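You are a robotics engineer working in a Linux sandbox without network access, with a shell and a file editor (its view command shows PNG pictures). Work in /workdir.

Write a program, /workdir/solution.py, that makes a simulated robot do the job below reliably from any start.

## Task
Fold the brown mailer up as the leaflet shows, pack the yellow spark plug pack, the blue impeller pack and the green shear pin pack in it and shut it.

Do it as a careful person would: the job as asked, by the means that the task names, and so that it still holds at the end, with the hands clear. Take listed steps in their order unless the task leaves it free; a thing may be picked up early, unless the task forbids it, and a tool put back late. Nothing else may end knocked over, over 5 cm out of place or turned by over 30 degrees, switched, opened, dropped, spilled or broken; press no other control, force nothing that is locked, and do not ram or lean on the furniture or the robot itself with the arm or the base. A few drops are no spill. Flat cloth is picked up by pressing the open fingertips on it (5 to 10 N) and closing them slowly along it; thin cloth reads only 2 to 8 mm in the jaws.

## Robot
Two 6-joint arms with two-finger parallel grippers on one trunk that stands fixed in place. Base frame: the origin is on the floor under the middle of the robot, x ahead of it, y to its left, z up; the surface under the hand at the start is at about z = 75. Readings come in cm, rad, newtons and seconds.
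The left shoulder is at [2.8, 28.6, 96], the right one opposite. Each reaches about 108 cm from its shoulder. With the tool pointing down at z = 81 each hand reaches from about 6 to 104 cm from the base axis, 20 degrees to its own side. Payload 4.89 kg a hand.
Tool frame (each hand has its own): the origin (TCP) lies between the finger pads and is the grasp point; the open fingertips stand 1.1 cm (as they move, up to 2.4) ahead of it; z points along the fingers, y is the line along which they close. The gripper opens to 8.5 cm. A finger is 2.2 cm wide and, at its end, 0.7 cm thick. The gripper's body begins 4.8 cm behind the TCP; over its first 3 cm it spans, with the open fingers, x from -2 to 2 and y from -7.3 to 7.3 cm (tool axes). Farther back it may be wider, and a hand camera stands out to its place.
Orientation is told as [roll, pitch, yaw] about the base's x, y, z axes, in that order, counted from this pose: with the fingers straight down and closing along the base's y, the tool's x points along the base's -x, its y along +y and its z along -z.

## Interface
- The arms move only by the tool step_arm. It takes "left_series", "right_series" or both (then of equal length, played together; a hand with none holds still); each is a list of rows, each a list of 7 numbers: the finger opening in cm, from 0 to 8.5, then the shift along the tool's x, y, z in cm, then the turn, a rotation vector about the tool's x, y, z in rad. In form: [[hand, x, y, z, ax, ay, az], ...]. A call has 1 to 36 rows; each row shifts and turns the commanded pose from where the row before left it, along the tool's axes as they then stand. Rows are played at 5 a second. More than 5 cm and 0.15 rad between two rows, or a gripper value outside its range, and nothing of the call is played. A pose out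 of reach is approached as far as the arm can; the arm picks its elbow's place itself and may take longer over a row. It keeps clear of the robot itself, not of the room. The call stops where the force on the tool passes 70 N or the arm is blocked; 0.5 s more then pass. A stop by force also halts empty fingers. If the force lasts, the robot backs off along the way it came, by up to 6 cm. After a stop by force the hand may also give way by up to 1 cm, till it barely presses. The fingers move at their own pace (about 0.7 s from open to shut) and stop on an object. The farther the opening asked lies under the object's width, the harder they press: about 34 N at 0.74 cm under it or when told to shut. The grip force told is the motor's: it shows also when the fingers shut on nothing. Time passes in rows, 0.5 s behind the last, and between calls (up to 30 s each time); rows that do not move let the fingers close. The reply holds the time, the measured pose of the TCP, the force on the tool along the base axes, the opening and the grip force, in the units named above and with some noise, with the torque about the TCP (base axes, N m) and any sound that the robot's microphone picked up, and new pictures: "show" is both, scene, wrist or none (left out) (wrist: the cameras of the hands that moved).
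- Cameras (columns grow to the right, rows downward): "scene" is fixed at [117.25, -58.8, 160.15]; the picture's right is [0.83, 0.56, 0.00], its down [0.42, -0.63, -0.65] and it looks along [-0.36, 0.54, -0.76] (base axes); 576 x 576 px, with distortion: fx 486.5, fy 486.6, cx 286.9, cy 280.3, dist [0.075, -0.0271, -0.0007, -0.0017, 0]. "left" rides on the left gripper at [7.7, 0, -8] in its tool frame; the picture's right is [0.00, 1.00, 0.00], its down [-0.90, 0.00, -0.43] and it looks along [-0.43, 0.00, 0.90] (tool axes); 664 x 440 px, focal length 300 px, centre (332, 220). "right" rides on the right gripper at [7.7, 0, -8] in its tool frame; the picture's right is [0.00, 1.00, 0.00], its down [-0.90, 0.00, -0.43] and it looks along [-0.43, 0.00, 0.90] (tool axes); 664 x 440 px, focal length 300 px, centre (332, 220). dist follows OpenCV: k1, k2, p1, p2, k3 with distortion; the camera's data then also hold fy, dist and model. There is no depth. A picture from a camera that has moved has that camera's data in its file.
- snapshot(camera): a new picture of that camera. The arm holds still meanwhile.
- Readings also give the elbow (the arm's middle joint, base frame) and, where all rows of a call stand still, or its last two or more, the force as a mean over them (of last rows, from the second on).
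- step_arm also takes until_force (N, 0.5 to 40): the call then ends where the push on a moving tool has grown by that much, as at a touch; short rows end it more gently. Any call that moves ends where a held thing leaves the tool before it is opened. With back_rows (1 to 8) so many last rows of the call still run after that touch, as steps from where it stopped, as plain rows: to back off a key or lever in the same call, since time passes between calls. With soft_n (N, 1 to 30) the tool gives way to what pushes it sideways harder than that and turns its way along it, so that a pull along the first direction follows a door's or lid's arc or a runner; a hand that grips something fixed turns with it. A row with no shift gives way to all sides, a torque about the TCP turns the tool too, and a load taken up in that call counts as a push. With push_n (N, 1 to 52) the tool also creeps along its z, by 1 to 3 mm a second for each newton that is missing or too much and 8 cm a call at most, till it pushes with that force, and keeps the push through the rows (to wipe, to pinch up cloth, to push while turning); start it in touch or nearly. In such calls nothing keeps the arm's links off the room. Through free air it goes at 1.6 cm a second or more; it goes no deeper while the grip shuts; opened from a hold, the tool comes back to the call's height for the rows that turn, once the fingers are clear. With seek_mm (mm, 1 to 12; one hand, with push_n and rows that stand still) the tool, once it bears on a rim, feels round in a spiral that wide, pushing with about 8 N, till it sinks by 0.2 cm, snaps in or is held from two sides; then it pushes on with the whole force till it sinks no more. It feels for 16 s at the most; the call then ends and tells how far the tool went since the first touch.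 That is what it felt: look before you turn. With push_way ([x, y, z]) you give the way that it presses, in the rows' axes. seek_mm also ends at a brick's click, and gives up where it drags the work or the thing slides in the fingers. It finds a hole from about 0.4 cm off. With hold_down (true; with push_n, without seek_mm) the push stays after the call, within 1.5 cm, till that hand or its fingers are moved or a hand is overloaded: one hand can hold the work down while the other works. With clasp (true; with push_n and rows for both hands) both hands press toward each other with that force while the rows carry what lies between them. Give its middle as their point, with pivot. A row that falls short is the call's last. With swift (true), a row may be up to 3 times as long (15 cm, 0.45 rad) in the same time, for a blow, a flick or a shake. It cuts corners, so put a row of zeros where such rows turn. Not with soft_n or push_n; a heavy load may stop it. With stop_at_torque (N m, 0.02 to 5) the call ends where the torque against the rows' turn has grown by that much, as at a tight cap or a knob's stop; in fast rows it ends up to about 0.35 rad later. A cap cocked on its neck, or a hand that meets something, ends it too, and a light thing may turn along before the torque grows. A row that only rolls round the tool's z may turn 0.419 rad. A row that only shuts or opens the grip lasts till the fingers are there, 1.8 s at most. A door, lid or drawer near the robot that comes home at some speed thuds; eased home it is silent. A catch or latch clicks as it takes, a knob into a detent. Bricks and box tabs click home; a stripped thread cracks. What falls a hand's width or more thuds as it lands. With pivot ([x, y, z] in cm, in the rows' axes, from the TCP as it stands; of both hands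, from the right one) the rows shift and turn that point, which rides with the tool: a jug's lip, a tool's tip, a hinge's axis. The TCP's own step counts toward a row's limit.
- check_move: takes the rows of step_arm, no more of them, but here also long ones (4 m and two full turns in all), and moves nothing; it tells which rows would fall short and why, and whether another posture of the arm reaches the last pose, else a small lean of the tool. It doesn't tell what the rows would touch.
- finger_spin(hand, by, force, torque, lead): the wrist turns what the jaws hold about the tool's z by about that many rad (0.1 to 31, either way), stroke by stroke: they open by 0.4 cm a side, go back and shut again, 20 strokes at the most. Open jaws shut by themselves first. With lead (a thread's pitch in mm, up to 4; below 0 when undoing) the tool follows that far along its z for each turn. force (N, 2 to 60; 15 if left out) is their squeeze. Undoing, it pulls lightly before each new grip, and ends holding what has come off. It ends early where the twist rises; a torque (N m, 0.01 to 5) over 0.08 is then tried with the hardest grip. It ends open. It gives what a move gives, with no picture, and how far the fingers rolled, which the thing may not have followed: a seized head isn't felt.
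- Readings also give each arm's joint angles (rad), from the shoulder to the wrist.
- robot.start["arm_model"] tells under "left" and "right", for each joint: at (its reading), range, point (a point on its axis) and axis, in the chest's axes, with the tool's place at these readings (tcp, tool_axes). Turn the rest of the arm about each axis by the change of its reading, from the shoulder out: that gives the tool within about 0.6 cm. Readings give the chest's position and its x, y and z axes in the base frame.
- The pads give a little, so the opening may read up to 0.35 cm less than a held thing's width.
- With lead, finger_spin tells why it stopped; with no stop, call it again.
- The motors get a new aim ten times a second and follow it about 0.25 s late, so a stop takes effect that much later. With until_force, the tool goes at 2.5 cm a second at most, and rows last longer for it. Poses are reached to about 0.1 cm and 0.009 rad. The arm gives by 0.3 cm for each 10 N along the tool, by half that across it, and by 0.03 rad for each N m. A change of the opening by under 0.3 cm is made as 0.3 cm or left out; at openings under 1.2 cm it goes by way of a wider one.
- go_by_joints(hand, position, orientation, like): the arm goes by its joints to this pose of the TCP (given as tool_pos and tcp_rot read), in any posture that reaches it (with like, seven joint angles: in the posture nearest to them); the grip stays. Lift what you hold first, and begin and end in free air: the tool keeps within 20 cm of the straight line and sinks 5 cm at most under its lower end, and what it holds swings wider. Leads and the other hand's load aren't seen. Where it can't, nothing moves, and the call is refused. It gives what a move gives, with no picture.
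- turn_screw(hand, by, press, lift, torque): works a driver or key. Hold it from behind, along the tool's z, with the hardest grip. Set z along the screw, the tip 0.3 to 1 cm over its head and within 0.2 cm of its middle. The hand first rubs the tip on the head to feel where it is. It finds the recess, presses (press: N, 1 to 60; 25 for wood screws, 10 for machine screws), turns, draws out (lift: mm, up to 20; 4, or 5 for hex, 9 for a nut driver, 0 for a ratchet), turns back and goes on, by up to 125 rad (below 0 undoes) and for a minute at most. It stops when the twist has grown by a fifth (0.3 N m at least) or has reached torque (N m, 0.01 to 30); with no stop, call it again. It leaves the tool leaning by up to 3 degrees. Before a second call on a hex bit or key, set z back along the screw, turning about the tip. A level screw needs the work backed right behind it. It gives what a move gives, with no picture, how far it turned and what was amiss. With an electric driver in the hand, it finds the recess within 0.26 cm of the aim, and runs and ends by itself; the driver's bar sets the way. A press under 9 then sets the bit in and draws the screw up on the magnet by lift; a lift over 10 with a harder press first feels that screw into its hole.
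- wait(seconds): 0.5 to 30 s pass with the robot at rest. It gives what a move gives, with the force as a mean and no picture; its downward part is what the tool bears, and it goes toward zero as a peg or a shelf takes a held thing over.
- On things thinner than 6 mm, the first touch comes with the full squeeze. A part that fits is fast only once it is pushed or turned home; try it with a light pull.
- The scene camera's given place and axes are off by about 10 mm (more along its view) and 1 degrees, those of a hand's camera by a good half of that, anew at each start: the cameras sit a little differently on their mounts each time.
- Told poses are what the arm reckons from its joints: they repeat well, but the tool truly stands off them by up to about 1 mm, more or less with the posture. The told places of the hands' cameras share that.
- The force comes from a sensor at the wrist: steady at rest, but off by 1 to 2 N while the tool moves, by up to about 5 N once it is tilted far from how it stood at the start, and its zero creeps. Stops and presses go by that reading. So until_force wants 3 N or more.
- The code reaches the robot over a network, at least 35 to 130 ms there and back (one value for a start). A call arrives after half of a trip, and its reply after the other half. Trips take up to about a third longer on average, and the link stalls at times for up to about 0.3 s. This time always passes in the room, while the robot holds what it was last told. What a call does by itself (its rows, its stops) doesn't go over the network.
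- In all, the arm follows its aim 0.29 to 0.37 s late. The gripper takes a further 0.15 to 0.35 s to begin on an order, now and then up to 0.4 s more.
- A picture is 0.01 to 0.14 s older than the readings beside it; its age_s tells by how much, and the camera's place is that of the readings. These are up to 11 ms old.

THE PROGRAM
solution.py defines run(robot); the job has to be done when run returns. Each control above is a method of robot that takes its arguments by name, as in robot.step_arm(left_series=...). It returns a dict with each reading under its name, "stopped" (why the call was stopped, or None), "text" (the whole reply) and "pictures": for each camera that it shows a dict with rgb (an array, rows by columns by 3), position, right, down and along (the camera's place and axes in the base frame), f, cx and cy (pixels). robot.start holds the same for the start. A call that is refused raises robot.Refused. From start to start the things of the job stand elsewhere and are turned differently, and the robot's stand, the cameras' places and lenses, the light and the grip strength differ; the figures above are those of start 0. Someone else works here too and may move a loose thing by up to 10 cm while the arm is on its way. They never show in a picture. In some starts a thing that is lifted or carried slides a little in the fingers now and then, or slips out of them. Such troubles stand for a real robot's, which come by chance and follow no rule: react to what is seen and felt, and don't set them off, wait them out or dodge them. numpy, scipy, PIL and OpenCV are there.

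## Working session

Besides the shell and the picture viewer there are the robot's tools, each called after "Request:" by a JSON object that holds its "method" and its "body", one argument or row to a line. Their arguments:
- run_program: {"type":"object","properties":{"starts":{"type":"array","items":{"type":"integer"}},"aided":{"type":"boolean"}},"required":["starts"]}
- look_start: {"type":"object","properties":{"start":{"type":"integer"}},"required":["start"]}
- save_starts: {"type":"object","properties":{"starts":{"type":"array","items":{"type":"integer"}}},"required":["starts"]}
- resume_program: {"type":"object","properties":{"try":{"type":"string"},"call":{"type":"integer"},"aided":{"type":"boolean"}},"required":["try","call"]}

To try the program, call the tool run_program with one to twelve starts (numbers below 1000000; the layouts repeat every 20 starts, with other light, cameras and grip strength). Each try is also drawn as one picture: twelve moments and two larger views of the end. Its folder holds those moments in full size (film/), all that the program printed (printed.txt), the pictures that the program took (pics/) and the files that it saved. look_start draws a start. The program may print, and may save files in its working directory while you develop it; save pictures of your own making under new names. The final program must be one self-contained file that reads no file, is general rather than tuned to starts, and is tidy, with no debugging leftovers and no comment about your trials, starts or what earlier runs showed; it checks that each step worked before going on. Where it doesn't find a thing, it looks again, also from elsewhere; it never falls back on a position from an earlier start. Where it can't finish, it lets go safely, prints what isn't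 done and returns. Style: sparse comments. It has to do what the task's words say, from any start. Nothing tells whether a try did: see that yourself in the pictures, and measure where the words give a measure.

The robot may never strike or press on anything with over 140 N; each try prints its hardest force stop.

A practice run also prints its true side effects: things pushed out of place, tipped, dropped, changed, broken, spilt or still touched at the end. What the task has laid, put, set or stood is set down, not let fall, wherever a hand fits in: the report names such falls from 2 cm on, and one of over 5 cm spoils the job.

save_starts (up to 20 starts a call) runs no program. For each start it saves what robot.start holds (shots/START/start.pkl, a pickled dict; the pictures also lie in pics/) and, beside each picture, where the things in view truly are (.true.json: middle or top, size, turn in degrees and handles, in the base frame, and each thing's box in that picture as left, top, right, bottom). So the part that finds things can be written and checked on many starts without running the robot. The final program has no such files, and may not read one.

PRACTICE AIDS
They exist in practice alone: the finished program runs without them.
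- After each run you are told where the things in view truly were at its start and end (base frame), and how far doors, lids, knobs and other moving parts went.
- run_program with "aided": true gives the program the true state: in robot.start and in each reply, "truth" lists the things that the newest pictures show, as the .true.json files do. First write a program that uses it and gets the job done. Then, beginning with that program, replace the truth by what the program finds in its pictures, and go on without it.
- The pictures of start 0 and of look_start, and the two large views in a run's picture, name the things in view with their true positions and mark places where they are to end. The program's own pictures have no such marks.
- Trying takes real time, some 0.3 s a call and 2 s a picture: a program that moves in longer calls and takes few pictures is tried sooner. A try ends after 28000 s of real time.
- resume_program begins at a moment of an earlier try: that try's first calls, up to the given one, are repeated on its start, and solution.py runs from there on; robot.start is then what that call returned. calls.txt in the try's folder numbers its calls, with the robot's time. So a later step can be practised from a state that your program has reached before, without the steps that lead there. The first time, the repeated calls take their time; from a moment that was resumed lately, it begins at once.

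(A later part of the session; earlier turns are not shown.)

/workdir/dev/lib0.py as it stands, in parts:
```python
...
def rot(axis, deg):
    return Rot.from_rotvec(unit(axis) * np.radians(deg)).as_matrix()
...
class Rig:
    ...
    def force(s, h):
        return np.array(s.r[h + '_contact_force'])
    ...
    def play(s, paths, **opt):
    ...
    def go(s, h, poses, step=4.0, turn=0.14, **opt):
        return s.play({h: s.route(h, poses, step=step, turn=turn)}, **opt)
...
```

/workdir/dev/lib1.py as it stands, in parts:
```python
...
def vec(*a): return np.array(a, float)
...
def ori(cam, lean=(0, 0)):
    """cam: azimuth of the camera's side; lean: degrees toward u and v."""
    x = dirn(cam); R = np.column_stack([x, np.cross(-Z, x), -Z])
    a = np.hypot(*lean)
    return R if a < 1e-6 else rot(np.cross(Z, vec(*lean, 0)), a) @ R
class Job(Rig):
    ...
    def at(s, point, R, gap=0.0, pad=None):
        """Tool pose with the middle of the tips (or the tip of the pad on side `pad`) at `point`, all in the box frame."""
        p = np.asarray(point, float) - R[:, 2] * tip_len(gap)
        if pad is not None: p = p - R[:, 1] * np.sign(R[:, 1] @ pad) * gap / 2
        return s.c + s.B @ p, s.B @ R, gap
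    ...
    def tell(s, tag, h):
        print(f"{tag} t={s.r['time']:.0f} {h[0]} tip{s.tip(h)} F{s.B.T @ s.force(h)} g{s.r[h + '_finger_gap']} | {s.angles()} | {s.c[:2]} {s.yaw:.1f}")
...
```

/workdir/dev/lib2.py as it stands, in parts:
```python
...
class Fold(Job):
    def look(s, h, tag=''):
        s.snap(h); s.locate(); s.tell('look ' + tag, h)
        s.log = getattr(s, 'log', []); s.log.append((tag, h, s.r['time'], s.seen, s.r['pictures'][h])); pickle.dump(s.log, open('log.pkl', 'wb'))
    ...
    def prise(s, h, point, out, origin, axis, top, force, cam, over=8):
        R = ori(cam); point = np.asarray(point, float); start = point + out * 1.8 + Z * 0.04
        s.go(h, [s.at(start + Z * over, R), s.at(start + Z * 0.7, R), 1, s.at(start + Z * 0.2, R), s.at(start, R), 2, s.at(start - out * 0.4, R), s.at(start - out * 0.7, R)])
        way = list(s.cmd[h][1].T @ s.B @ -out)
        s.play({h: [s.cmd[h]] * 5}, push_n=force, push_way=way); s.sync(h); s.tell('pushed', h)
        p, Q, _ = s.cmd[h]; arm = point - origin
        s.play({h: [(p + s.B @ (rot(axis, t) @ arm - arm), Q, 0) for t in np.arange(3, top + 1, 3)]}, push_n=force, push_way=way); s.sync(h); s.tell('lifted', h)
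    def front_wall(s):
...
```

```bash
cd /workdir; ls; ls runs | tail -5; cat dev/lib0.py dev/lib1.py dev/lib2.py dev/e11.py
```

```text
dev
pics
runs
shots
solution.py
start0
tab.py
tab2.py
v
016_start2
017_start2
018_start2
019_start2
020_start2
import numpy as np, pickle, cv2
from scipy.spatial.transform import Rotation as Rot
np.set_printoptions(precision=2, suppress=True, linewidth=200)
DOWN = np.diag([-1.0, 1.0, -1.0])
def unit(v):
    v = np.asarray(v, float); return v / np.linalg.norm(v)
def rot(axis, deg):
    return Rot.from_rotvec(unit(axis) * np.radians(deg)).as_matrix()
def frame(z, y):
    z = unit(z); y = np.asarray(y, float); y = unit(y - z * (y @ z))
    return np.column_stack([np.cross(y, z), y, z])
def tip_len(gap):
    return np.interp(gap, [0, 2, 4, 6, 8.5], [2.4, 2.35, 2.15, 1.8, 1.1])
class Rig:
    def __init__(s, robot):
        s.robot = robot; s.r = robot.start; s.cmd = {}; s.truth = {}
        for h in ('left', 'right'):
            p, R = s.pose(h); s.cmd[h] = (p, R, min(8.5, max(0, s.r[h + '_finger_gap'])))
        s.note(s.r)
    def note(s, r):
        s.r = r
        s.seen = {t['name'].replace('brown mailer ', ''): t for t in (r.get('truth') or [])} if not isinstance(r.get('truth'), dict) else {t['name'].replace('brown mailer ', ''): t for t in r['truth']['things']}
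        s.truth.update(s.seen)
    def pose(s, h):
        return np.array(s.r[h + '_tool_pos']), Rot.from_euler('xyz', s.r[h + '_tcp_rot']).as_matrix() @ DOWN
    def force(s, h):
        return np.array(s.r[h + '_contact_force'])
    def sync(s, h):
        p, R = s.pose(h); s.cmd[h] = (p, R, s.cmd[h][2])
    def line(s, a, b, step=4.0, turn=0.14, n=1):
        rv = Rot.from_matrix(a[1].T @ b[1]).as_rotvec()
        n = int(max(n, np.ceil(np.linalg.norm(b[0] - a[0]) / step), np.ceil(np.linalg.norm(rv) / turn)))
        return [(a[0] + (b[0] - a[0]) * k / n, a[1] @ Rot.from_rotvec(rv * k / n).as_matrix(), b[2]) for k in range(1, n + 1)]
    def route(s, h, poses, **k):
        out = []; a = s.cmd[h]
        for b in poses:
            if isinstance(b, int): out += [a] * b
            else: out += s.line(a, b, **k); a = b
        return out
    def rows(s, h, path):
        p, R, _ = s.cmd[h]; rows = []
        for q, Q, g in path:
            rows.append([float(g), *map(float, R.T @ (q - p)), *map(float, Rot.from_matrix(R.T @ Q).as_rotvec())]); p, R = q, Q
        return rows
    def play(s, paths, **opt):
        n = max(len(v) for v in paths.values())
        paths = {h: v + [v[-1]] * (n - len(v)) for h, v in paths.items()}
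        for i in range(0, n, 36):
            o = dict(opt)
            if i + 36 < n: o.pop('show', None)
            r = s.robot.step_arm(**{h + '_series': s.rows(h, v[i:i + 36]) for h, v in paths.items()}, **o)
            s.note(r)
            for h, v in paths.items(): s.cmd[h] = v[i:i + 36][-1]
            if r['stopped']:
                if 'as was asked' not in r['stopped']: print('  stopped:', r['stopped'][:200])
                for h in paths: s.sync(h)
                break
        extra = [l for l in r['text'].split('\n') if not l.startswith(('time', 'left_', 'right_', 'chest', 'stopped', 'left joints', 'right joints'))]
        extra = [l for l in extra if not l.startswith('stops so')]
        if extra: print('  text:', extra)
        return r
    def go(s, h, poses, step=4.0, turn=0.14, **opt):
        return s.play({h: s.route(h, poses, step=step, turn=turn)}, **opt)
    def shift(s, h, d, step=4.0, gap=None, **opt):
        p, R, g = s.cmd[h]
        return s.go(h, [(p + np.asarray(d, float), R, g if gap is None else gap)], step=step, **opt)
    def snap(s, cam):
        r = s.robot.snapshot(camera=cam); t = dict(s.r); t.update(r); s.note(t); return r['pictures'][cam]
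    def angles(s):
        return ' '.join(f"{n.replace('left','L').replace('right','R').replace(' ','')}={t['now']:.0f}" for n, t in sorted(s.seen.items()) if 'now' in t and abs(t['now']) > 0.4)
    def say(s, tag, hs=('left', 'right')):
        print(tag, f"t={s.r['time']:.1f}", *[f"{h[0].upper()} p{s.pose(h)[0]} F{s.force(h)} g{s.r[h+'_finger_gap']}" for h in hs], '|', s.angles(), '|', s.seen.get('brown mailer', {}).get('centre'), s.seen.get('brown mailer', {}).get('yaw'))
U, V, Z = np.eye(3)
def tip_len(gap):
    return np.sqrt(5.75 ** 2 - (gap / 2 - 0.55) ** 2) - 3.3
def vec(*a): return np.array(a, float)
def dirn(az): return vec(np.cos(np.radians(az)), np.sin(np.radians(az)), 0)
def ori(cam, lean=(0, 0)):
    """cam: azimuth of the camera's side; lean: degrees toward u and v."""
    x = dirn(cam); R = np.column_stack([x, np.cross(-Z, x), -Z])
    a = np.hypot(*lean)
    return R if a < 1e-6 else rot(np.cross(Z, vec(*lean, 0)), a) @ R
class Job(Rig):
    def locate(s, cam=None):
        if cam: s.snap(cam)
        ref = {'brown mailer': (0, 0), 'back wall': (0, 6.15), 'front wall': (0, -6.15), 'left outer wall': (-10.33, 0), 'right outer wall': (10.33, 0)}
        A = []; P = []; yaws = []
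        for n, q in ref.items():
            t = s.seen.get(n)
            if t is None: continue
            A.append(q); P.append((t.get('pivot') or t['centre'])[:2])
            if 'axis' in t:
                a = np.degrees(np.arctan2(t['axis'][1], t['axis'][0]))
                yaws.append(dirn(a + {'back wall': 0, 'front wall': 180, 'left outer wall': -90, 'right outer wall': 90}[n]))
        if not yaws: print('not located'); return
        y = np.mean(yaws, 0); s.yaw = np.degrees(np.arctan2(y[1], y[0])); s.B = rot(Z, s.yaw)
        s.c = np.r_[np.mean(np.array(P) - np.array(A) @ s.B[:2, :2].T, 0), 75.0]
    def at(s, point, R, gap=0.0, pad=None):
        """Tool pose with the middle of the tips (or the tip of the pad on side `pad`) at `point`, all in the box frame."""
        p = np.asarray(point, float) - R[:, 2] * tip_len(gap)
        if pad is not None: p = p - R[:, 1] * np.sign(R[:, 1] @ pad) * gap / 2
        return s.c + s.B @ p, s.B @ R, gap
    def tip(s, h):
        p, R = s.pose(h); return s.B.T @ (p + R[:, 2] * tip_len(min(8.5, s.r[h + '_finger_gap'])) - s.c)
    def tell(s, tag, h):
        print(f"{tag} t={s.r['time']:.0f} {h[0]} tip{s.tip(h)} F{s.B.T @ s.force(h)} g{s.r[h + '_finger_gap']} | {s.angles()} | {s.c[:2]} {s.yaw:.1f}")
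    def hold(s, h, u, v, R, gap=8.5, force=30, over=12):
        low = 1.1 * abs(R[2, 0])
        s.go(h, [s.at((u, v, over), R, gap), s.at((u, v, 0.7 + low), R, gap)])
        p, Q, _ = s.cmd[h]
        s.play({h: [s.cmd[h]] * 8}, push_n=force, hold_down=True, push_way=list(Q.T @ -Z)); s.sync(h)
    def rise(s, h, z):
        s.sync(h); s.shift(h, Z * max(0.0, z - s.tip(h)[2]))
    def crack(s, h, edge, out, cam, length, top, push, gap=6.0, tilt=5.0):
        R = ori(cam, (out * tilt)[:2]); edge = np.asarray(edge, float)
        s.go(h, [s.at(edge + out * 0.7 + Z * 8, R, gap, out), s.at(edge + out * 0.7 + Z * 0.5, R, gap, out)])
        s.shift(h, -Z * 1, step=0.1, until_force=4)
        s.shift(h, s.B @ -out * 0.5 + Z * 0.01, step=0.17)
        p, Q, _ = s.cmd[h]
        path = [s.cmd[h]] * 3 + [(p + s.B @ (-out * (1 - np.cos(t)) + Z * np.sin(t)) * length, Q, gap) for t in np.radians(np.linspace(0, top, 11)[1:])]
        s.play({h: path}, push_n=push, push_way=list(Q.T @ s.B @ -out), show='wrist'); s.sync(h)
        s.tell('cracked', h)
    def pause(s, t):
        s.note(s.robot.wait(seconds=t))
def hinge_point(origin, out, r, deg, off=0.0):
    t = np.radians(deg)
    return np.asarray(origin, float) + r * (out * np.cos(t) + Z * np.sin(t)) + off * (out * np.sin(t) - Z * np.cos(t))
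def hinged(origin, out, up, r, deg):
    """Point at r along a panel that has turned by deg from `out` toward `up`, and the normal of its outer face."""
    t = np.radians(deg)
    return np.asarray(origin, float) + r * (out * np.cos(t) + up * np.sin(t)), out * np.sin(t) - up * np.cos(t)
def reach_of(R, n):
    return 1.1 * abs(R[:, 0] @ n) + 0.7 * abs(R[:, 1] @ n)
HAND = {1: 'right', -1: 'left'}
class Fold(Job):
    def look(s, h, tag=''):
        s.snap(h); s.locate(); s.tell('look ' + tag, h)
        s.log = getattr(s, 'log', []); s.log.append((tag, h, s.r['time'], s.seen, s.r['pictures'][h])); pickle.dump(s.log, open('log.pkl', 'wb'))
    def need(s, name, deg):
        if s.truth[name]['now'] < deg: raise SystemError(name)
    def touching(s, R, point, n):
        return s.at(point + n * (0.15 + reach_of(R, n)), R)
    def arc(s, R, origin, out, up, r, a, b, step=8):
        poses = []
        for t in np.linspace(a, b, int(np.ceil(abs(b - a) / step)) + 1):
            p, Q, g = s.touching(R, *hinged(origin, out, up, r, t))
            p[2] = max(p[2], s.c[2] + 0.15 + reach_of(R, Z) - R[2, 2] * tip_len(0))
            poses.append((p, Q, g))
        return poses
    def press(s, h, u, v, R, force=30, gap=0, over=12):
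        low = 0.3 + reach_of(R, Z)
        s.go(h, [s.at((u, v, over), R, gap), s.at((u, v, low + 0.8), R, gap), s.at((u, v, low - 0.1), R, gap)])
        s.play({h: [s.cmd[h]] * 6}, push_n=force, hold_down=True, push_way=list(s.cmd[h][1].T @ -Z)); s.sync(h); s.tell('hold', h)
    def prise(s, h, point, out, origin, axis, top, force, cam, over=8):
        R = ori(cam); point = np.asarray(point, float); start = point + out * 1.8 + Z * 0.04
        s.go(h, [s.at(start + Z * over, R), s.at(start + Z * 0.7, R), 1, s.at(start + Z * 0.2, R), s.at(start, R), 2, s.at(start - out * 0.4, R), s.at(start - out * 0.7, R)])
        way = list(s.cmd[h][1].T @ s.B @ -out)
        s.play({h: [s.cmd[h]] * 5}, push_n=force, push_way=way); s.sync(h); s.tell('pushed', h)
        p, Q, _ = s.cmd[h]; arm = point - origin
        s.play({h: [(p + s.B @ (rot(axis, t) @ arm - arm), Q, 0) for t in np.arange(3, top + 1, 3)]}, push_n=force, push_way=way); s.sync(h); s.tell('lifted', h)
    def front_wall(s):
        k = 1 if s.yaw > -90 else -1; h = HAND[k]
        s.go(h, [s.at((k * 20, -12, 18), ori(-90), 0)])
        s.press(HAND[-k], -k, 1.5, ori(-90, (-30 * k, 0)), force=35)
        s.prise(h, (4 * k, -12.42, 0), -V, vec(0, -6.15, 0), -U, 45, 16, -90)
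        R = ori(-90, (0, -30)); H = (4.5 * k, -6.15, 0.15)
        s.go(h, [s.at((4 * k, -15, 5.5), ori(-90)), s.at((6 * k, -12, 18), ori(-90))]); s.look(h, 'front prised'); s.need('front wall', 9)
        s.go(h, [s.at((4.5 * k, -15.5, 3), R), s.at((4.5 * k, -14.5, 0.7), R), 1] + s.arc(R, H, -V, Z, 5, 8, 147), step=3); s.tell('bent', h)
        s.pause(8); s.tell('held', h)
        s.go(h, s.arc(R, H, -V, Z, 5, 147, 75, 12) + [s.at((4 * k, -12, 10), R), s.at((8 * k, -10, 20), ori(-90))]); s.look(h, 'front up')
        return k
    def place(s, k, centre, yaw):
        h, o = HAND[k], HAND[-k]
        s.sync(o); p, Q, _ = s.cmd[o]
        s.go(o, [(p - Q[:, 2] * 14, Q, 0), s.at((-28 * k, 0, 20), ori(-90))])
        R = ori(90 - 90 * k)
        s.go(h, [s.at((4 * k, -6.25, 10), R, 5), s.at((4 * k, -6.25, 3.5), R, 5)])
        p, Q, _ = s.cmd[h]; s.go(h, [(p, Q, 0)]); s.tell('gripped', h)
        q, Q = s.B.T @ (p - s.c), s.B.T @ Q; poses = []; c0, y0 = s.c.copy(), s.yaw
        for a, b in [(1, j / 4) for j in range(5)]:
            s.c = c0 + (np.r_[centre, c0[2]] - c0) * a; s.yaw = y0 + (yaw - y0) * b; s.B = rot(Z, s.yaw); poses.append((s.c + s.B @ q, s.B @ Q, 0))
        s.go(h, poses, step=2, turn=0.08)
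        p, Q, _ = s.cmd[h]; s.go(h, [(p, Q, 4)])
        s.go(h, [(p + Z * 5, Q, 4), s.at((14 * k, 0, 20), R, 0)]); s.look(h, 'placed')
    def back_wall(s):
        s.go('right', [s.at((20, 15, 16), ori(0), 0)])
        s.press('left', -1, 1, ori(-90, (-30, 0)), force=30)
        s.prise('right', (8.85, 26.5, 0), U, vec(0, 6.15, 0), U, 39, 7, 0)
        R = ori(-90, (45, 0)); H = (12.3, 6.15, 0.15)
        s.go('right', [(s.cmd['right'][0] + s.B @ U * 4, *s.cmd['right'][1:]), s.at((24, 17, 16), R)]); s.look('right', 'back prised'); s.need('back wall', 6)
        s.go('right', [s.at((18, 19.8, 0.8), R), 1, s.at((12.3, 19.8, 0.8), R)] + s.arc(R, H, V, Z, 13.6, 8, 84, 6), step=2.5); s.tell('raised', 'right')
        s.sync('left'); p, Q, _ = s.cmd['left']
        s.go('left', [(p - Q[:, 2] * 13, Q, 0), s.at((-20, 0, 12), ori(-180, (-25, 0)), 8.5)])
        s.hold('left', -19.5, 0, ori(-180, (-25, 0)), force=25, over=4)
        s.go('right', s.arc(R, H, V, Z, 13.6, 84, 150, 6), step=2.5); s.tell('bent', 'right')
        s.pause(8); s.tell('held', 'right')
        s.go('right', s.arc(R, H, V, Z, 13.6, 150, 78, 9) + [s.at((20, 9, 14), R), s.at((26, -2, 20), R)]); s.look('right', 'back up'); s.need('back wall', 70)
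    def ear(s, side, sv, top=147):
        h = HAND[side]; R = rot(Z, -12 * side) @ ori(-90, (45 * side, 0)) if sv > 0 else ori(-90, (45 * side, 0))
        H = (10 * side, 6.15 * sv, 3.0); out, up = U * side, -V * sv
        s.go(h, [s.at((side * 20, sv * 8.2, 8), R), s.at((side * 14.3, sv * 8.2, 3), R), 1] + s.arc(R, H, out, up, 4.3, 0, top, 10), step=3); s.tell('bent', h)
        s.pause(8); s.tell('held', h)
        s.go(h, s.arc(R, H, out, up, 4.3, top, 70, 15) + [s.at((side * 18, 0, 9), R)])
    def ears(s, side):
        h = HAND[side]
        s.ear(side, 1); s.ear(side, -1)
        s.go(h, [s.at((side * 22, -2, 18), ori(-90, (45 * side, 0)))]); s.look(h, 'ears')
def run(robot):
    g = Fold(robot); g.locate(); print('start', g.c, g.yaw)
    try:
        k = g.front_wall(); g.place(k, (g.c[0], -17.3 + 7.5 + 29), -90); g.back_wall(); g.ears(1)
    except SystemError as e: print('failed', e)
```

```bash
cd /workdir; cat dev/vis.py; cat runs/020_start2/calls.txt; cat runs/020_start2/printed.txt | head -60
```

```text
import json, numpy as np, cv2
from PIL import Image
def load(path):
    c=json.load(open(path.replace('.png','.json'))); c['rgb']=np.array(Image.open(path).convert('RGB'))
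    for k in('position','right','down','along'): c[k]=np.array(c[k])
    return c
def project(c,P):
    d=P-c['position']; z=d@c['along']; x=(d@c['right'])/z; y=(d@c['down'])/z
    if c.get('dist') is not None:
        k1,k2,p1,p2,k3=c['dist']; r2=x*x+y*y; s=1+k1*r2+k2*r2*r2+k3*r2**3
        x,y=x*s+2*p1*x*y+p2*(r2+2*x*x),y*s+p1*(r2+2*y*y)+2*p2*x*y
    return np.stack([c['cx']+c['f']*x,c['cy']+c.get('fy',c['f'])*y],-1)
def rect(c,centre,yaw,u0,u1,v0,v1,ppc,z=75.3):
    a=np.radians(yaw); U=np.array([np.cos(a),np.sin(a),0]); V=np.array([-np.sin(a),np.cos(a),0])
    u,v=np.meshgrid(np.arange(u0,u1,1/ppc),np.arange(v1,v0,-1/ppc))
    P=np.array([centre[0],centre[1],z])+u[...,None]*U+v[...,None]*V
    q=project(c,P).astype(np.float32)
    im=cv2.remap(c['rgb'],q[...,0]-0.5,q[...,1]-0.5,cv2.INTER_CUBIC)
    return im
def grid(im,u0,u1,v0,v1,ppc,step=2):
    im=im.copy()
    for u in range(int(np.ceil(u0/step))*step,int(u1)+1,step):
        for v in range(int(np.ceil(v0/step))*step,int(v1)+1,step):
            cv2.drawMarker(im,(int((u-u0)*ppc),int((v1-v)*ppc)),(255,0,0),cv2.MARKER_CROSS,5,1)
        cv2.putText(im,str(u),(int((u-u0)*ppc)-8,12),0,0.4,(255,255,0),1)
    for v in range(int(np.ceil(v0/step))*step,int(v1)+1,step):
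        cv2.putText(im,str(v),(0,int((v1-v)*ppc)+4),0,0.4,(255,255,0),1)
    return im
def sheet(paths,out,cols=3,scale=1.0):
    ims=[Image.open(p).convert('RGB') for p in paths]
    w=max(i.width for i in ims); h=max(i.height for i in ims)
    S=Image.new('RGB',(w*cols,h*((len(ims)+cols-1)//cols)))
    from PIL import ImageDraw
    for k,i in enumerate(ims):
        ImageDraw.Draw(i).text((4,4),paths[k].split('/')[-1],fill=(255,255,0)); S.paste(i,((k%cols)*w,(k//cols)*h))
    if scale!=1: S=S.resize((int(S.width*scale),int(S.height*scale)),Image.LANCZOS)
    S.save(out)
1 2.3 s step_arm
2 5.3 s step_arm
3 7.2 s step_arm
4 10.9 s step_arm
5 12.1 s step_arm
6 15.8 s step_arm
7 18.0 s step_arm
8 18.1 s snapshot
start [46.3  17.69 75.  ] -73.73979529168804
hold t=7 l tip[-0.95  1.44  0.3 ] F[-1.06 -7.92 36.4 ] g0.0 |  | [46.3  17.69] -73.7
  stopped: stopped in row 3 (left hand): the force on the tool passed its limit at 70 N (the readings are from after the stop); the commanded pose is now the measured one
pushed t=12 r tip[  4.06 -13.35   0.06] F[0.5  0.27 0.  ] g0.0 |  | [46.3  17.69] -73.7
lifted t=16 r tip[ 4.05 -5.13  4.37] F[ 0.45 -0.24 -0.4 ] g0.0 | frontwall=1 | [46.3  17.69] -73.7
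look front prised t=18 r tip[  5.63 -12.74  18.04] F[-0.03 -0.1  -0.4 ] g0.0 | frontwall=1 | [46.94 17.74] -72.5
failed front wall
```

```bash
cd /workdir; cat runs/018_start2/printed.txt; cat runs/019_start2/printed.txt; cat runs/014*/printed.txt; cat > dev/e12.py <<'EOF'
def prise2(s, h, point, out, origin, axis, top, force, cam, over=8):
    R = ori(cam); point = np.asarray(point, float); start = point + out * 1.8 + Z * 0.04
    s.go(h, [s.at(start + Z * over, R), s.at(start + Z * 0.7, R), 1, s.at(start + Z * 0.2, R), s.at(start, R), 2, s.at(start - out * 0.4, R), s.at(start - out * 0.7, R), s.at(start - out * 0.9, R), s.at(start - out * 1.1, R), 2])
    for i in range(4):
        f = (s.B.T @ s.force(h)) @ out; s.tell('push', h); s.tell('   ', 'left')
        if f > force - 2: break
        p, Q, _ = s.cmd[h]; d = min(0.5, (force - f) / 28)
        s.go(h, [(p - s.B @ out * d / 2, Q, 0), (p - s.B @ out * d, Q, 0), 2])
    p, Q, _ = s.cmd[h]
    arm = s.B.T @ (p - s.c) - out * 1.1 - origin; arm[2] = 0
    for a, b in ((0, 15), (15, 30), (30, top)):
        s.play({h: [(p + s.B @ (rot(axis, t) @ arm - arm), Q, 0) for t in np.arange(a + 3, b + 1, 3)]}, show='wrist'); s.tell('lifted', h)
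def run(robot):
    g = Fold(robot); g.c = vec(46.3, 17.69, 75); g.yaw = -73.74; g.B = rot(Z, g.yaw)
    prise2(g, 'right', (4, -12.42, 0), -V, vec(0, -6.15, 0), -U, 45, 17, -90)
    g.go('right', [g.at((4, -15, 5.5), ori(-90)), g.at((6, -12, 18), ori(-90))]); g.look('right', 'front prised')
EOF
cat dev/lib0.py dev/lib1.py dev/lib2.py dev/e12.py > solution.py
```

```text
start [46.3  17.69 75.  ] -73.73979529168804
table t=5 l tip[-17.58   8.34  -0.02] F[-0.13  0.98  1.  ] g0.0 |  | [46.3  17.69] -73.7
table t=5 r tip[17.5  -8.4  -0.06] F[0.39 0.62 0.7 ] g0.0 |  | [46.3  17.69] -73.7
  stopped: stopped in row 15 (left hand): the force on the tool passed its limit at 70 N (the readings are from after the stop); the commanded pose is now the measured one
  text: ['stops so far: 1, the hardest at 70 N']
moved t=9 l tip[-16.98   6.64  -0.02] F[-0.2 -0.6  2.7] g0.0 |  | [46.3 19.2] -90.0
moved t=9 r tip[17.14 -6.75 -0.03] F[ 0.4 -0.6  0.8] g0.0 |  | [46.3 19.2] -90.0
  text: ['stops so far: 1, the hardest at 70 N']
look moved t=11 r tip[16.84 -9.27 21.98] F[-0.3   0.02 -0.6 ] g0.0 |  | [46.2  19.32] -86.0
  text: ['stops so far: 1, the hardest at 70 N']
  text: ['stops so far: 1, the hardest at 70 N']
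  text: ['stops so far: 1, the hardest at 70 N']
hold t=17 l tip[-1.03  1.58  0.31] F[ 0.78 -8.88 43.9 ] g0.0 |  | [46.2  19.32] -86.0
  text: ['stops so far: 1, the hardest at 70 N']
  stopped: stopped in row 3 (left hand): the force on the tool passed its limit at 113 N (the readings are from after the stop); the commanded pose is now the measured one
  text: ['stops so far: 2, the hardest at 113 N']
pushed t=21 r tip[  4.03 -13.39  -0.02] F[ 0.18 -0.31  2.1 ] g0.0 | Rbackear=1 Rfrontear=1 Routerwall=1 | [46.2  19.32] -86.0
  text: ['stops so far: 2, the hardest at 113 N']
lifted t=25 r tip[ 3.94 -3.52  4.24] F[ 0.19 -0.21 -0.2 ] g0.0 | frontwall=1 Rbackear=1 Rfrontear=1 | [46.2  19.32] -86.0
  text: ['stops so far: 2, the hardest at 113 N']
look front prised t=27 r tip[  3.57 -15.21  18.01] F[ 0.14  0.39 -0.1 ] g0.0 | frontwall=1 Rbackear=1 Rfrontear=1 | [47.24 19.4 ] -84.2
failed front wall
down z=0.08 [  3.93 -14.06   0.09] [-0.19  0.11  0.2 ] L [-1.01  1.57  0.3 ] [ 0.9  -8.58 43.6 ] None
  in 0.0 [  3.96 -13.51   0.06] [ 0.07 -1.81 -0.4 ] L [-1.01  1.57  0.3 ] [ 0.9  -8.68 43.7 ] None
  in 0.15 [  3.95 -13.51   0.07] [ 1.06 -6.39  0.  ] L [-1.01  1.58  0.3 ] [ 0.83 -8.18 43.4 ] None
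  in 0.3 [  3.95 -13.5    0.06] [ 1.46 -9.22  0.5 ] L [-1.01  1.58  0.3 ] [ 0.67 -7.67 43.2 ] None
  in 0.5 [  4.   -13.41   0.04] [  0.74 -12.28   1.5 ] L [-1.02  1.68  0.28] [ 0.66 -4.86 42.2 ] None
  in 0.7 [  3.99 -13.31   0.04] [  3.82 -15.6    2.3 ] L [-1.04  1.75  0.31] [ 0.24 -2.32 44.4 ] None
down z=-0.1 [  3.97 -14.07  -0.05] [ 0.88 -0.26  1.3 ] L [-1.05  1.75  0.31] [ 0.42 -2.64 44.8 ] None
  in 0.0 [  3.96 -13.52  -0.05] [-0.4  -1.48  2.2 ] L [-1.05  1.75  0.31] [ 0.41 -2.74 45.2 ] None
  in 0.15 [  3.93 -13.31  -0.04] [-0.03 -1.8   2.3 ] L [-1.05  1.75  0.31] [ 0.4  -2.93 45.2 ] None
  in 0.3 [  3.93 -13.31  -0.04] [ 0.26 -4.83  3.  ] L [-1.05  1.75  0.31] [ 0.33 -2.43 45.  ] None
  in 0.5 [  3.93 -13.3   -0.03] [ -0.83 -10.37   3.6 ] L [-1.05  1.75  0.31] [ 0.35 -2.13 44.7 ] None
  in 0.7 [  3.93 -13.29  -0.03] [ -0.28 -15.52   4.9 ] L [-1.05  1.76  0.31] [ 0.49 -1.64 44.5 ] None
down z=0.0 [  3.92 -14.02  -0.01] [-0.07  0.41  0.7 ] L [-1.05  1.76  0.31] [ 0.63 -2.45 45.2 ] None
  in 0.0 [  3.93 -13.44   0.04] [ 0.08 -0.31 -0.1 ] L [-1.05  1.76  0.31] [ 0.22 -2.62 45.4 ] None
  in 0.15 [  3.93 -13.3   -0.  ] [ 0.92 -4.07 -0.1 ] L [-1.05  1.76  0.31] [ 0.44 -2.24 44.8 ] None
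  in 0.3 [  3.93 -13.29  -0.  ] [ 1.22 -6.9   0.4 ] L [-1.05  1.76  0.31] [-0.05 -2.1  45.  ] None
  in 0.5 [  3.93 -13.29  -0.01] [ -0.37 -12.5    1.1 ] L [-1.05  1.77  0.31] [ 0.57 -1.84 44.5 ] None
  in 0.7 [  3.93 -13.26  -0.  ] [  2.01 -17.18   1.8 ] L [-1.05  1.79  0.31] [ 0.46 -0.63 44.  ] None
down z=-0.1 [  3.89 -13.95  -0.03] [0.22 0.29 2.1 ] L [-1.05  1.79  0.31] [ 0.59 -1.64 44.8 ] None
  in 0.0 [  3.89 -13.38  -0.06] [ 0.1  -1.41  2.7 ] L [-1.05  1.79  0.31] [ 0.5  -1.44 44.8 ] None
  in 0.15 [  3.89 -13.28  -0.05] [ 0.07 -1.81  2.6 ] L [-1.05  1.79  0.31] [ 0.29 -1.62 44.7 ] None
  in 0.3 [  3.88 -13.25  -0.05] [ 1.4  -7.22  3.8 ] L [-1.05  1.79  0.31] [ 0.01 -1.3  44.5 ] None
  in 0.5 [  3.89 -13.25  -0.04] [-0.39 -9.9   4.  ] L [-1.05  1.8   0.31] [ 0.24 -0.82 44.3 ] None
  in 0.7 [  3.9  -13.23  -0.04] [  0.23 -15.35   5.2 ] L [-1.05  1.8   0.31] [ 0.36 -0.63 44.  ] None
look  t=46 r tip[  3.82 -14.14  -0.05] F[-0.15  1.92  2.1 ] g0.0 |  | [46.44 19.38] -85.4
start [52.92 18.66 75.  ] -89.42706130231653
table t=10 r tip[12.22 24.39 -0.  ] F[ 0.8  -0.21  1.4 ] g0.0 |  | [52.92 18.66] -89.4
pushed t=13 r tip[11.93 23.4   0.04] F[2.59 8.77 0.2 ] g0.0 |  | [52.92 18.66] -89.4
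at12 t=14 r tip[11.88 22.94  3.59] F[ 2.66  6.27 -0.1 ] g0.0 | backwall=8 lid=7 Rlidwing=5 | [52.92 18.66] -89.4
at24 t=16 r tip[11.87 21.81  6.88] F[ 0.3 -0.3 -0.3] g0.0 | backwall=1 lid=-1 Rlidwing=0 | [52.92 18.66] -89.4
at39 t=18 r tip[11.35 18.09 10.61] F[-0.2  0.4 -0.2] g0.0 | backwall=1 lid=-1 Rlidwing=0 | [52.92 18.66] -89.4
off t=18 r tip[12.69 21.78 10.64] F[ 0.3 -0.2 -0.2] g0.0 | backwall=1 lid=-1 Rlidwing=0 | [52.96 18.66] -89.4
table t=26 r tip[21.05 -7.08 -0.02] F[ 0.99 -0.81  4.8 ] g0.0 | backwall=1 | [52.96 18.66] -89.4
pushed t=29 r tip[21.02 -6.3   0.03] F[-0.24 -4.   -0.1 ] g0.0 | backwall=1 | [52.96 18.66] -89.4
at12 t=30 r tip[20.89 -6.21  2.17] F[ 0.17 -3.1  -1.7 ] g0.0 | backwall=0 Rinnerwall=1 Routerwall=11 Rwalltop=2 | [52.96 18.66] -89.4
at24 t=32 r tip[20.2  -6.08  4.3 ] F[-0.24 -3.7  -1.8 ] g0.0 | backwall=0 Rinnerwall=4 Routerwall=20 Rwalltop=5 | [52.96 18.66] -89.4
at39 t=33 r tip[18.78 -5.98  6.67] F[ 3.05 -5.13  0.  ] g0.0 | backwall=0 Rinnerwall=5 Routerwall=32 Rwalltop=6 | [52.96 18.66] -89.4
off t=34 r tip[ 18.7  -10.11   6.72] F[ 0.01  0.7  -0.1 ] g0.0 | backwall=0 Routerwall=8 | [53.06 18.68] -88.9
table t=46 r tip[  3.89 -13.85   0.02] F[0.5  0.19 0.3 ] g0.0 | lid=-1 Routerwall=8 | [53.06 18.68] -88.9
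pushed t=48 r tip[  3.98 -12.54  -0.03] F[  0.97 -16.52   3.6 ] g0.0 | Routerwall=8 | [53.06 18.68] -88.9
at12 t=50 r tip[  4.05 -12.17   1.1 ] F[  4.34 -17.89  -0.1 ] g0.0 | frontwall=10 Routerwall=8 | [53.06 18.68] -88.9
at24 t=51 r tip[  4.05 -11.69   2.48] F[  3.35 -17.37   2.2 ] g0.0 | frontwall=24 Routerwall=8 | [53.06 18.68] -88.9
at39 t=53 r tip[  4.04 -10.7    4.09] F[  3.95 -12.38   5.4 ] g0.0 | frontwall=41 Routerwall=8 | [53.06 18.68] -88.9
off t=54 r tip[  3.86 -14.71   3.89] F[0.01 0.4  0.2 ] g0.0 | frontwall=16 Routerwall=8 | [53.56 18.78] -88.3
```

Request:
{"method": "resume_program", "body": {
  "try": "runs/020_start2",
  "call": 3,
  "aided": true
}}

```text
start 2: the program ran to its end; ended at 24 s after 9 calls; force stops 0; side effects: spares is still touched; picture: runs/021_start2/film.png
truly, at the start (base frame, cm): brown mailer middle [46.3, 17.7, 75.1], turned -74.0 degrees; yellow spark plug pack middle [59.5, -17.5, 77.1], turned -91.0 degrees; brown mailer inside top [46.6, 17.8, 75.3], turned -74.0 degrees; blue impeller pack middle [52.5, -17.4, 77.2], turned -91.0 degrees; green shear pin pack middle [44.5, -17.2, 76.9], turned -91.0 degrees; brown mailer lid middle [64.0, 22.9, 75.1], turned to -0.0 degrees (shut 90.0, open 0.0); brown mailer tuck flap middle [72.4, 25.4, 75.1], turned to -0.0 degrees (shut 90.0, open 0.0); spares board middle [51.0, -17.3, 75.4], turned -91.0 degrees; mailer leaflet middle [91.1, 19.5, 88.3], turned -93.0 degrees; brown mailer right lid wing middle [67.3, 11.9, 75.1], turned to 0.0 degrees (shut 90.0, open 0.0); brown mailer left lid wing middle [60.8, 34.0, 75.1], turned to 0.0 degrees (shut 90.0, open 0.0); brown mailer back wall middle [55.2, 20.3, 75.1], turned to -0.0 degrees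 (shut 90.0, open 0.0); used spark plug middle [62.4, -49.5, 79.4], turned 180.0 degrees; used spark plug middle [66.0, -49.5, 79.4], turned 180.0 degrees; brown mailer right back ear middle [58.6, 8.1, 75.1], turned to 0.0 degrees (shut 90.0, open 0.0); brown mailer left back ear middle [51.5, 32.5, 75.1], turned to 0.0 degrees (shut 90.0, open 0.0)
truly, at the end (base frame, cm): brown mailer middle [46.6, 17.8, 75.1], turned -73.0 degrees; yellow spark plug pack middle [59.5, -17.5, 77.1], turned -91.0 degrees; brown mailer inside top [47.0, 17.9, 75.3], turned -73.0 degrees; blue impeller pack middle [52.5, -17.4, 77.2], turned -91.0 degrees; green shear pin pack middle [44.5, -17.2, 76.9], turned -91.0 degrees; brown mailer back wall middle [55.5, 20.5, 75.1], turned to 0.0 degrees (shut 90.0, open 0.0); brown mailer front wall middle [37.8, 15.1, 76.0], turned to 14.8 degrees (shut 90.0, open 0.0); brown mailer left outer wall middle [42.6, 30.7, 75.1], turned to 0.0 degrees (shut 90.0, open 0.0); brown mailer left back ear middle [51.6, 32.7, 75.2], turned to 0.0 degrees (shut 90.0, open 0.0); brown mailer left front ear middle [34.2, 27.3, 75.9], turned to 0.0 degrees (shut 90.0, open 0.0); brown mailer left wall top middle [41.6, 34.0, 75.2], turned to -0.0 degrees (shut 90.0, open 0.0); brown mailer right outer wall middle [50.5, 4.9, 75.1], turned to 0.0 degrees (shut 90.0, open 0.0); brown mailer right back ear middle [59.1, 8.3, 75.2], turned to 0.0 degrees (shut 90.0, open 0.0); brown mailer lid middle [64.2, 23.2, 75.2], turned to -0.0 degrees (shut 90.0, open 0.0); brown mailer right front ear middle [41.6, 3.0, 75.9], turned to 0.0 degrees (shut 90.0, open 0.0); brown mailer left inner wall middle [40.6, 37.3, 75.2], turned to -0.0 degrees (shut 90.0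, open 0.0)
truly, parts that move: brown mailer lid turns from 90 (shut) to 0 (open) degrees: -0 at the start, -0 to -0 on the way, -0 at the end; brown mailer tuck flap turns from 90 (shut) to 0 (open) degrees: -0 at the start, -0 to -0 on the way, -0 at the end; brown mailer right lid wing turns from 90 (shut) to 0 (open) degrees: 0 at the start, 0 to 0 on the way, 0 at the end; brown mailer left lid wing turns from 90 (shut) to 0 (open) degrees: 0 at the start, 0 to 0 on the way, 0 at the end; brown mailer back wall turns from 90 (shut) to 0 (open) degrees: -0 at the start, -0 to -0 on the way, 0 at the end; brown mailer right back ear turns from 90 (shut) to 0 (open) degrees: 0 at the start, 0 to 0 on the way, 0 at the end; brown mailer left back ear turns from 90 (shut) to 0 (open) degrees: 0 at the start, 0 to 0 on the way, 0 at the end; brown mailer right front ear turns from 90 (shut) to 0 (open) degrees: -0 at the start, -0 to -0 on the way, 0 at the end
push t=12 r tip[  4.08 -13.49   0.03] F[  2.27 -11.5    2.4 ] g0.0 |  | [46.3  17.69] -73.7
    t=12 l tip[-0.94  1.47  0.3 ] F[-0.79 -5.92 35.5 ] g0.0 |  | [46.3  17.69] -73.7
push t=13 r tip[  4.09 -13.42   0.03] F[  2.86 -13.75   3.3 ] g0.0 |  | [46.3  17.69] -73.7
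    t=13 l tip[-0.96  1.57  0.29] F[-1.04 -3.55 35.1 ] g0.0 |  | [46.3  17.69] -73.7
push t=15 r tip[  4.09 -13.36   0.03] F[  2.94 -14.92   3.7 ] g0.0 |  | [46.3  17.69] -73.7
    t=15 l tip[-0.96  1.63  0.29] F[-0.97 -1.9  34.6 ] g0.0 |  | [46.3  17.69] -73.7
push t=16 r tip[  4.1  -13.33   0.03] F[  2.96 -16.28   3.8 ] g0.0 |  | [46.3  17.69] -73.7
    t=16 l tip[-0.97  1.64  0.3 ] F[-1.32 -0.97 34.5 ] g0.0 |  | [46.3  17.69] -73.7
lifted t=18 r tip[  4.16 -13.09   1.32] F[  2.66 -13.38  -1.6 ] g0.0 | frontwall=12 | [46.3  17.69] -73.7
lifted t=20 r tip[  4.14 -12.59   2.67] F[  2.96 -16.28   1.9 ] g0.0 | frontwall=25 | [46.3  17.69] -73.7
lifted t=21 r tip[  4.12 -11.7    4.14] F[  4.11 -16.62   8.6 ] g0.0 | frontwall=41 | [46.3  17.69] -73.7
look front prised t=23 r tip[  5.93 -12.36  18.02] F[-0.3  0.4 -0.4] g0.0 | frontwall=15 | [46.6 17.8] -73.2
```

```bash
cd /workdir
python3 - <<'EOF'
import re
s=open('dev/lib2.py').read()
a=s.index("    def prise("); b=s.index("    def front_wall(")
new='''    def prise(s, h, point, out, origin, axis, top, force, cam, over=8):
        R = ori(cam); point = np.asarray(point, float); start = point + out * 1.8 + Z * 0.04
        s.go(h, [s.at(start + Z * over, R), s.at(start + Z * 0.7, R), 1, s.at(start + Z * 0.2, R), s.at(start, R), 2] + [s.at(start - out * d, R) for d in np.linspace(0.3, 0.7 + force / 40, 4)] + [2])
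        for i in range(4):
            f = (s.B.T @ s.force(h)) @ out; s.tell('push', h)
            if f > force * 0.87: break
            p, Q, _ = s.cmd[h]; d = min(0.5, (force - f) / 18)
            s.go(h, [(p - s.B @ out * d / 2, Q, 0), (p - s.B @ out * d, Q, 0), 2])
        p, Q, _ = s.cmd[h]
        arm = s.B.T @ (p - s.c) - out * 1.1 - origin; arm[2] = 0
        s.play({h: [(p + s.B @ (rot(axis, t) @ arm - arm), Q, 0) for t in np.arange(3, top + 1, 3)]}); s.tell('lifted', h)
'''
open('dev/lib2.py','w').write(s[:a]+new+s[b:])
EOF
cat dev/lib0.py dev/lib1.py dev/lib2.py dev/e11.py > solution.py
```

```text
(no output)
```

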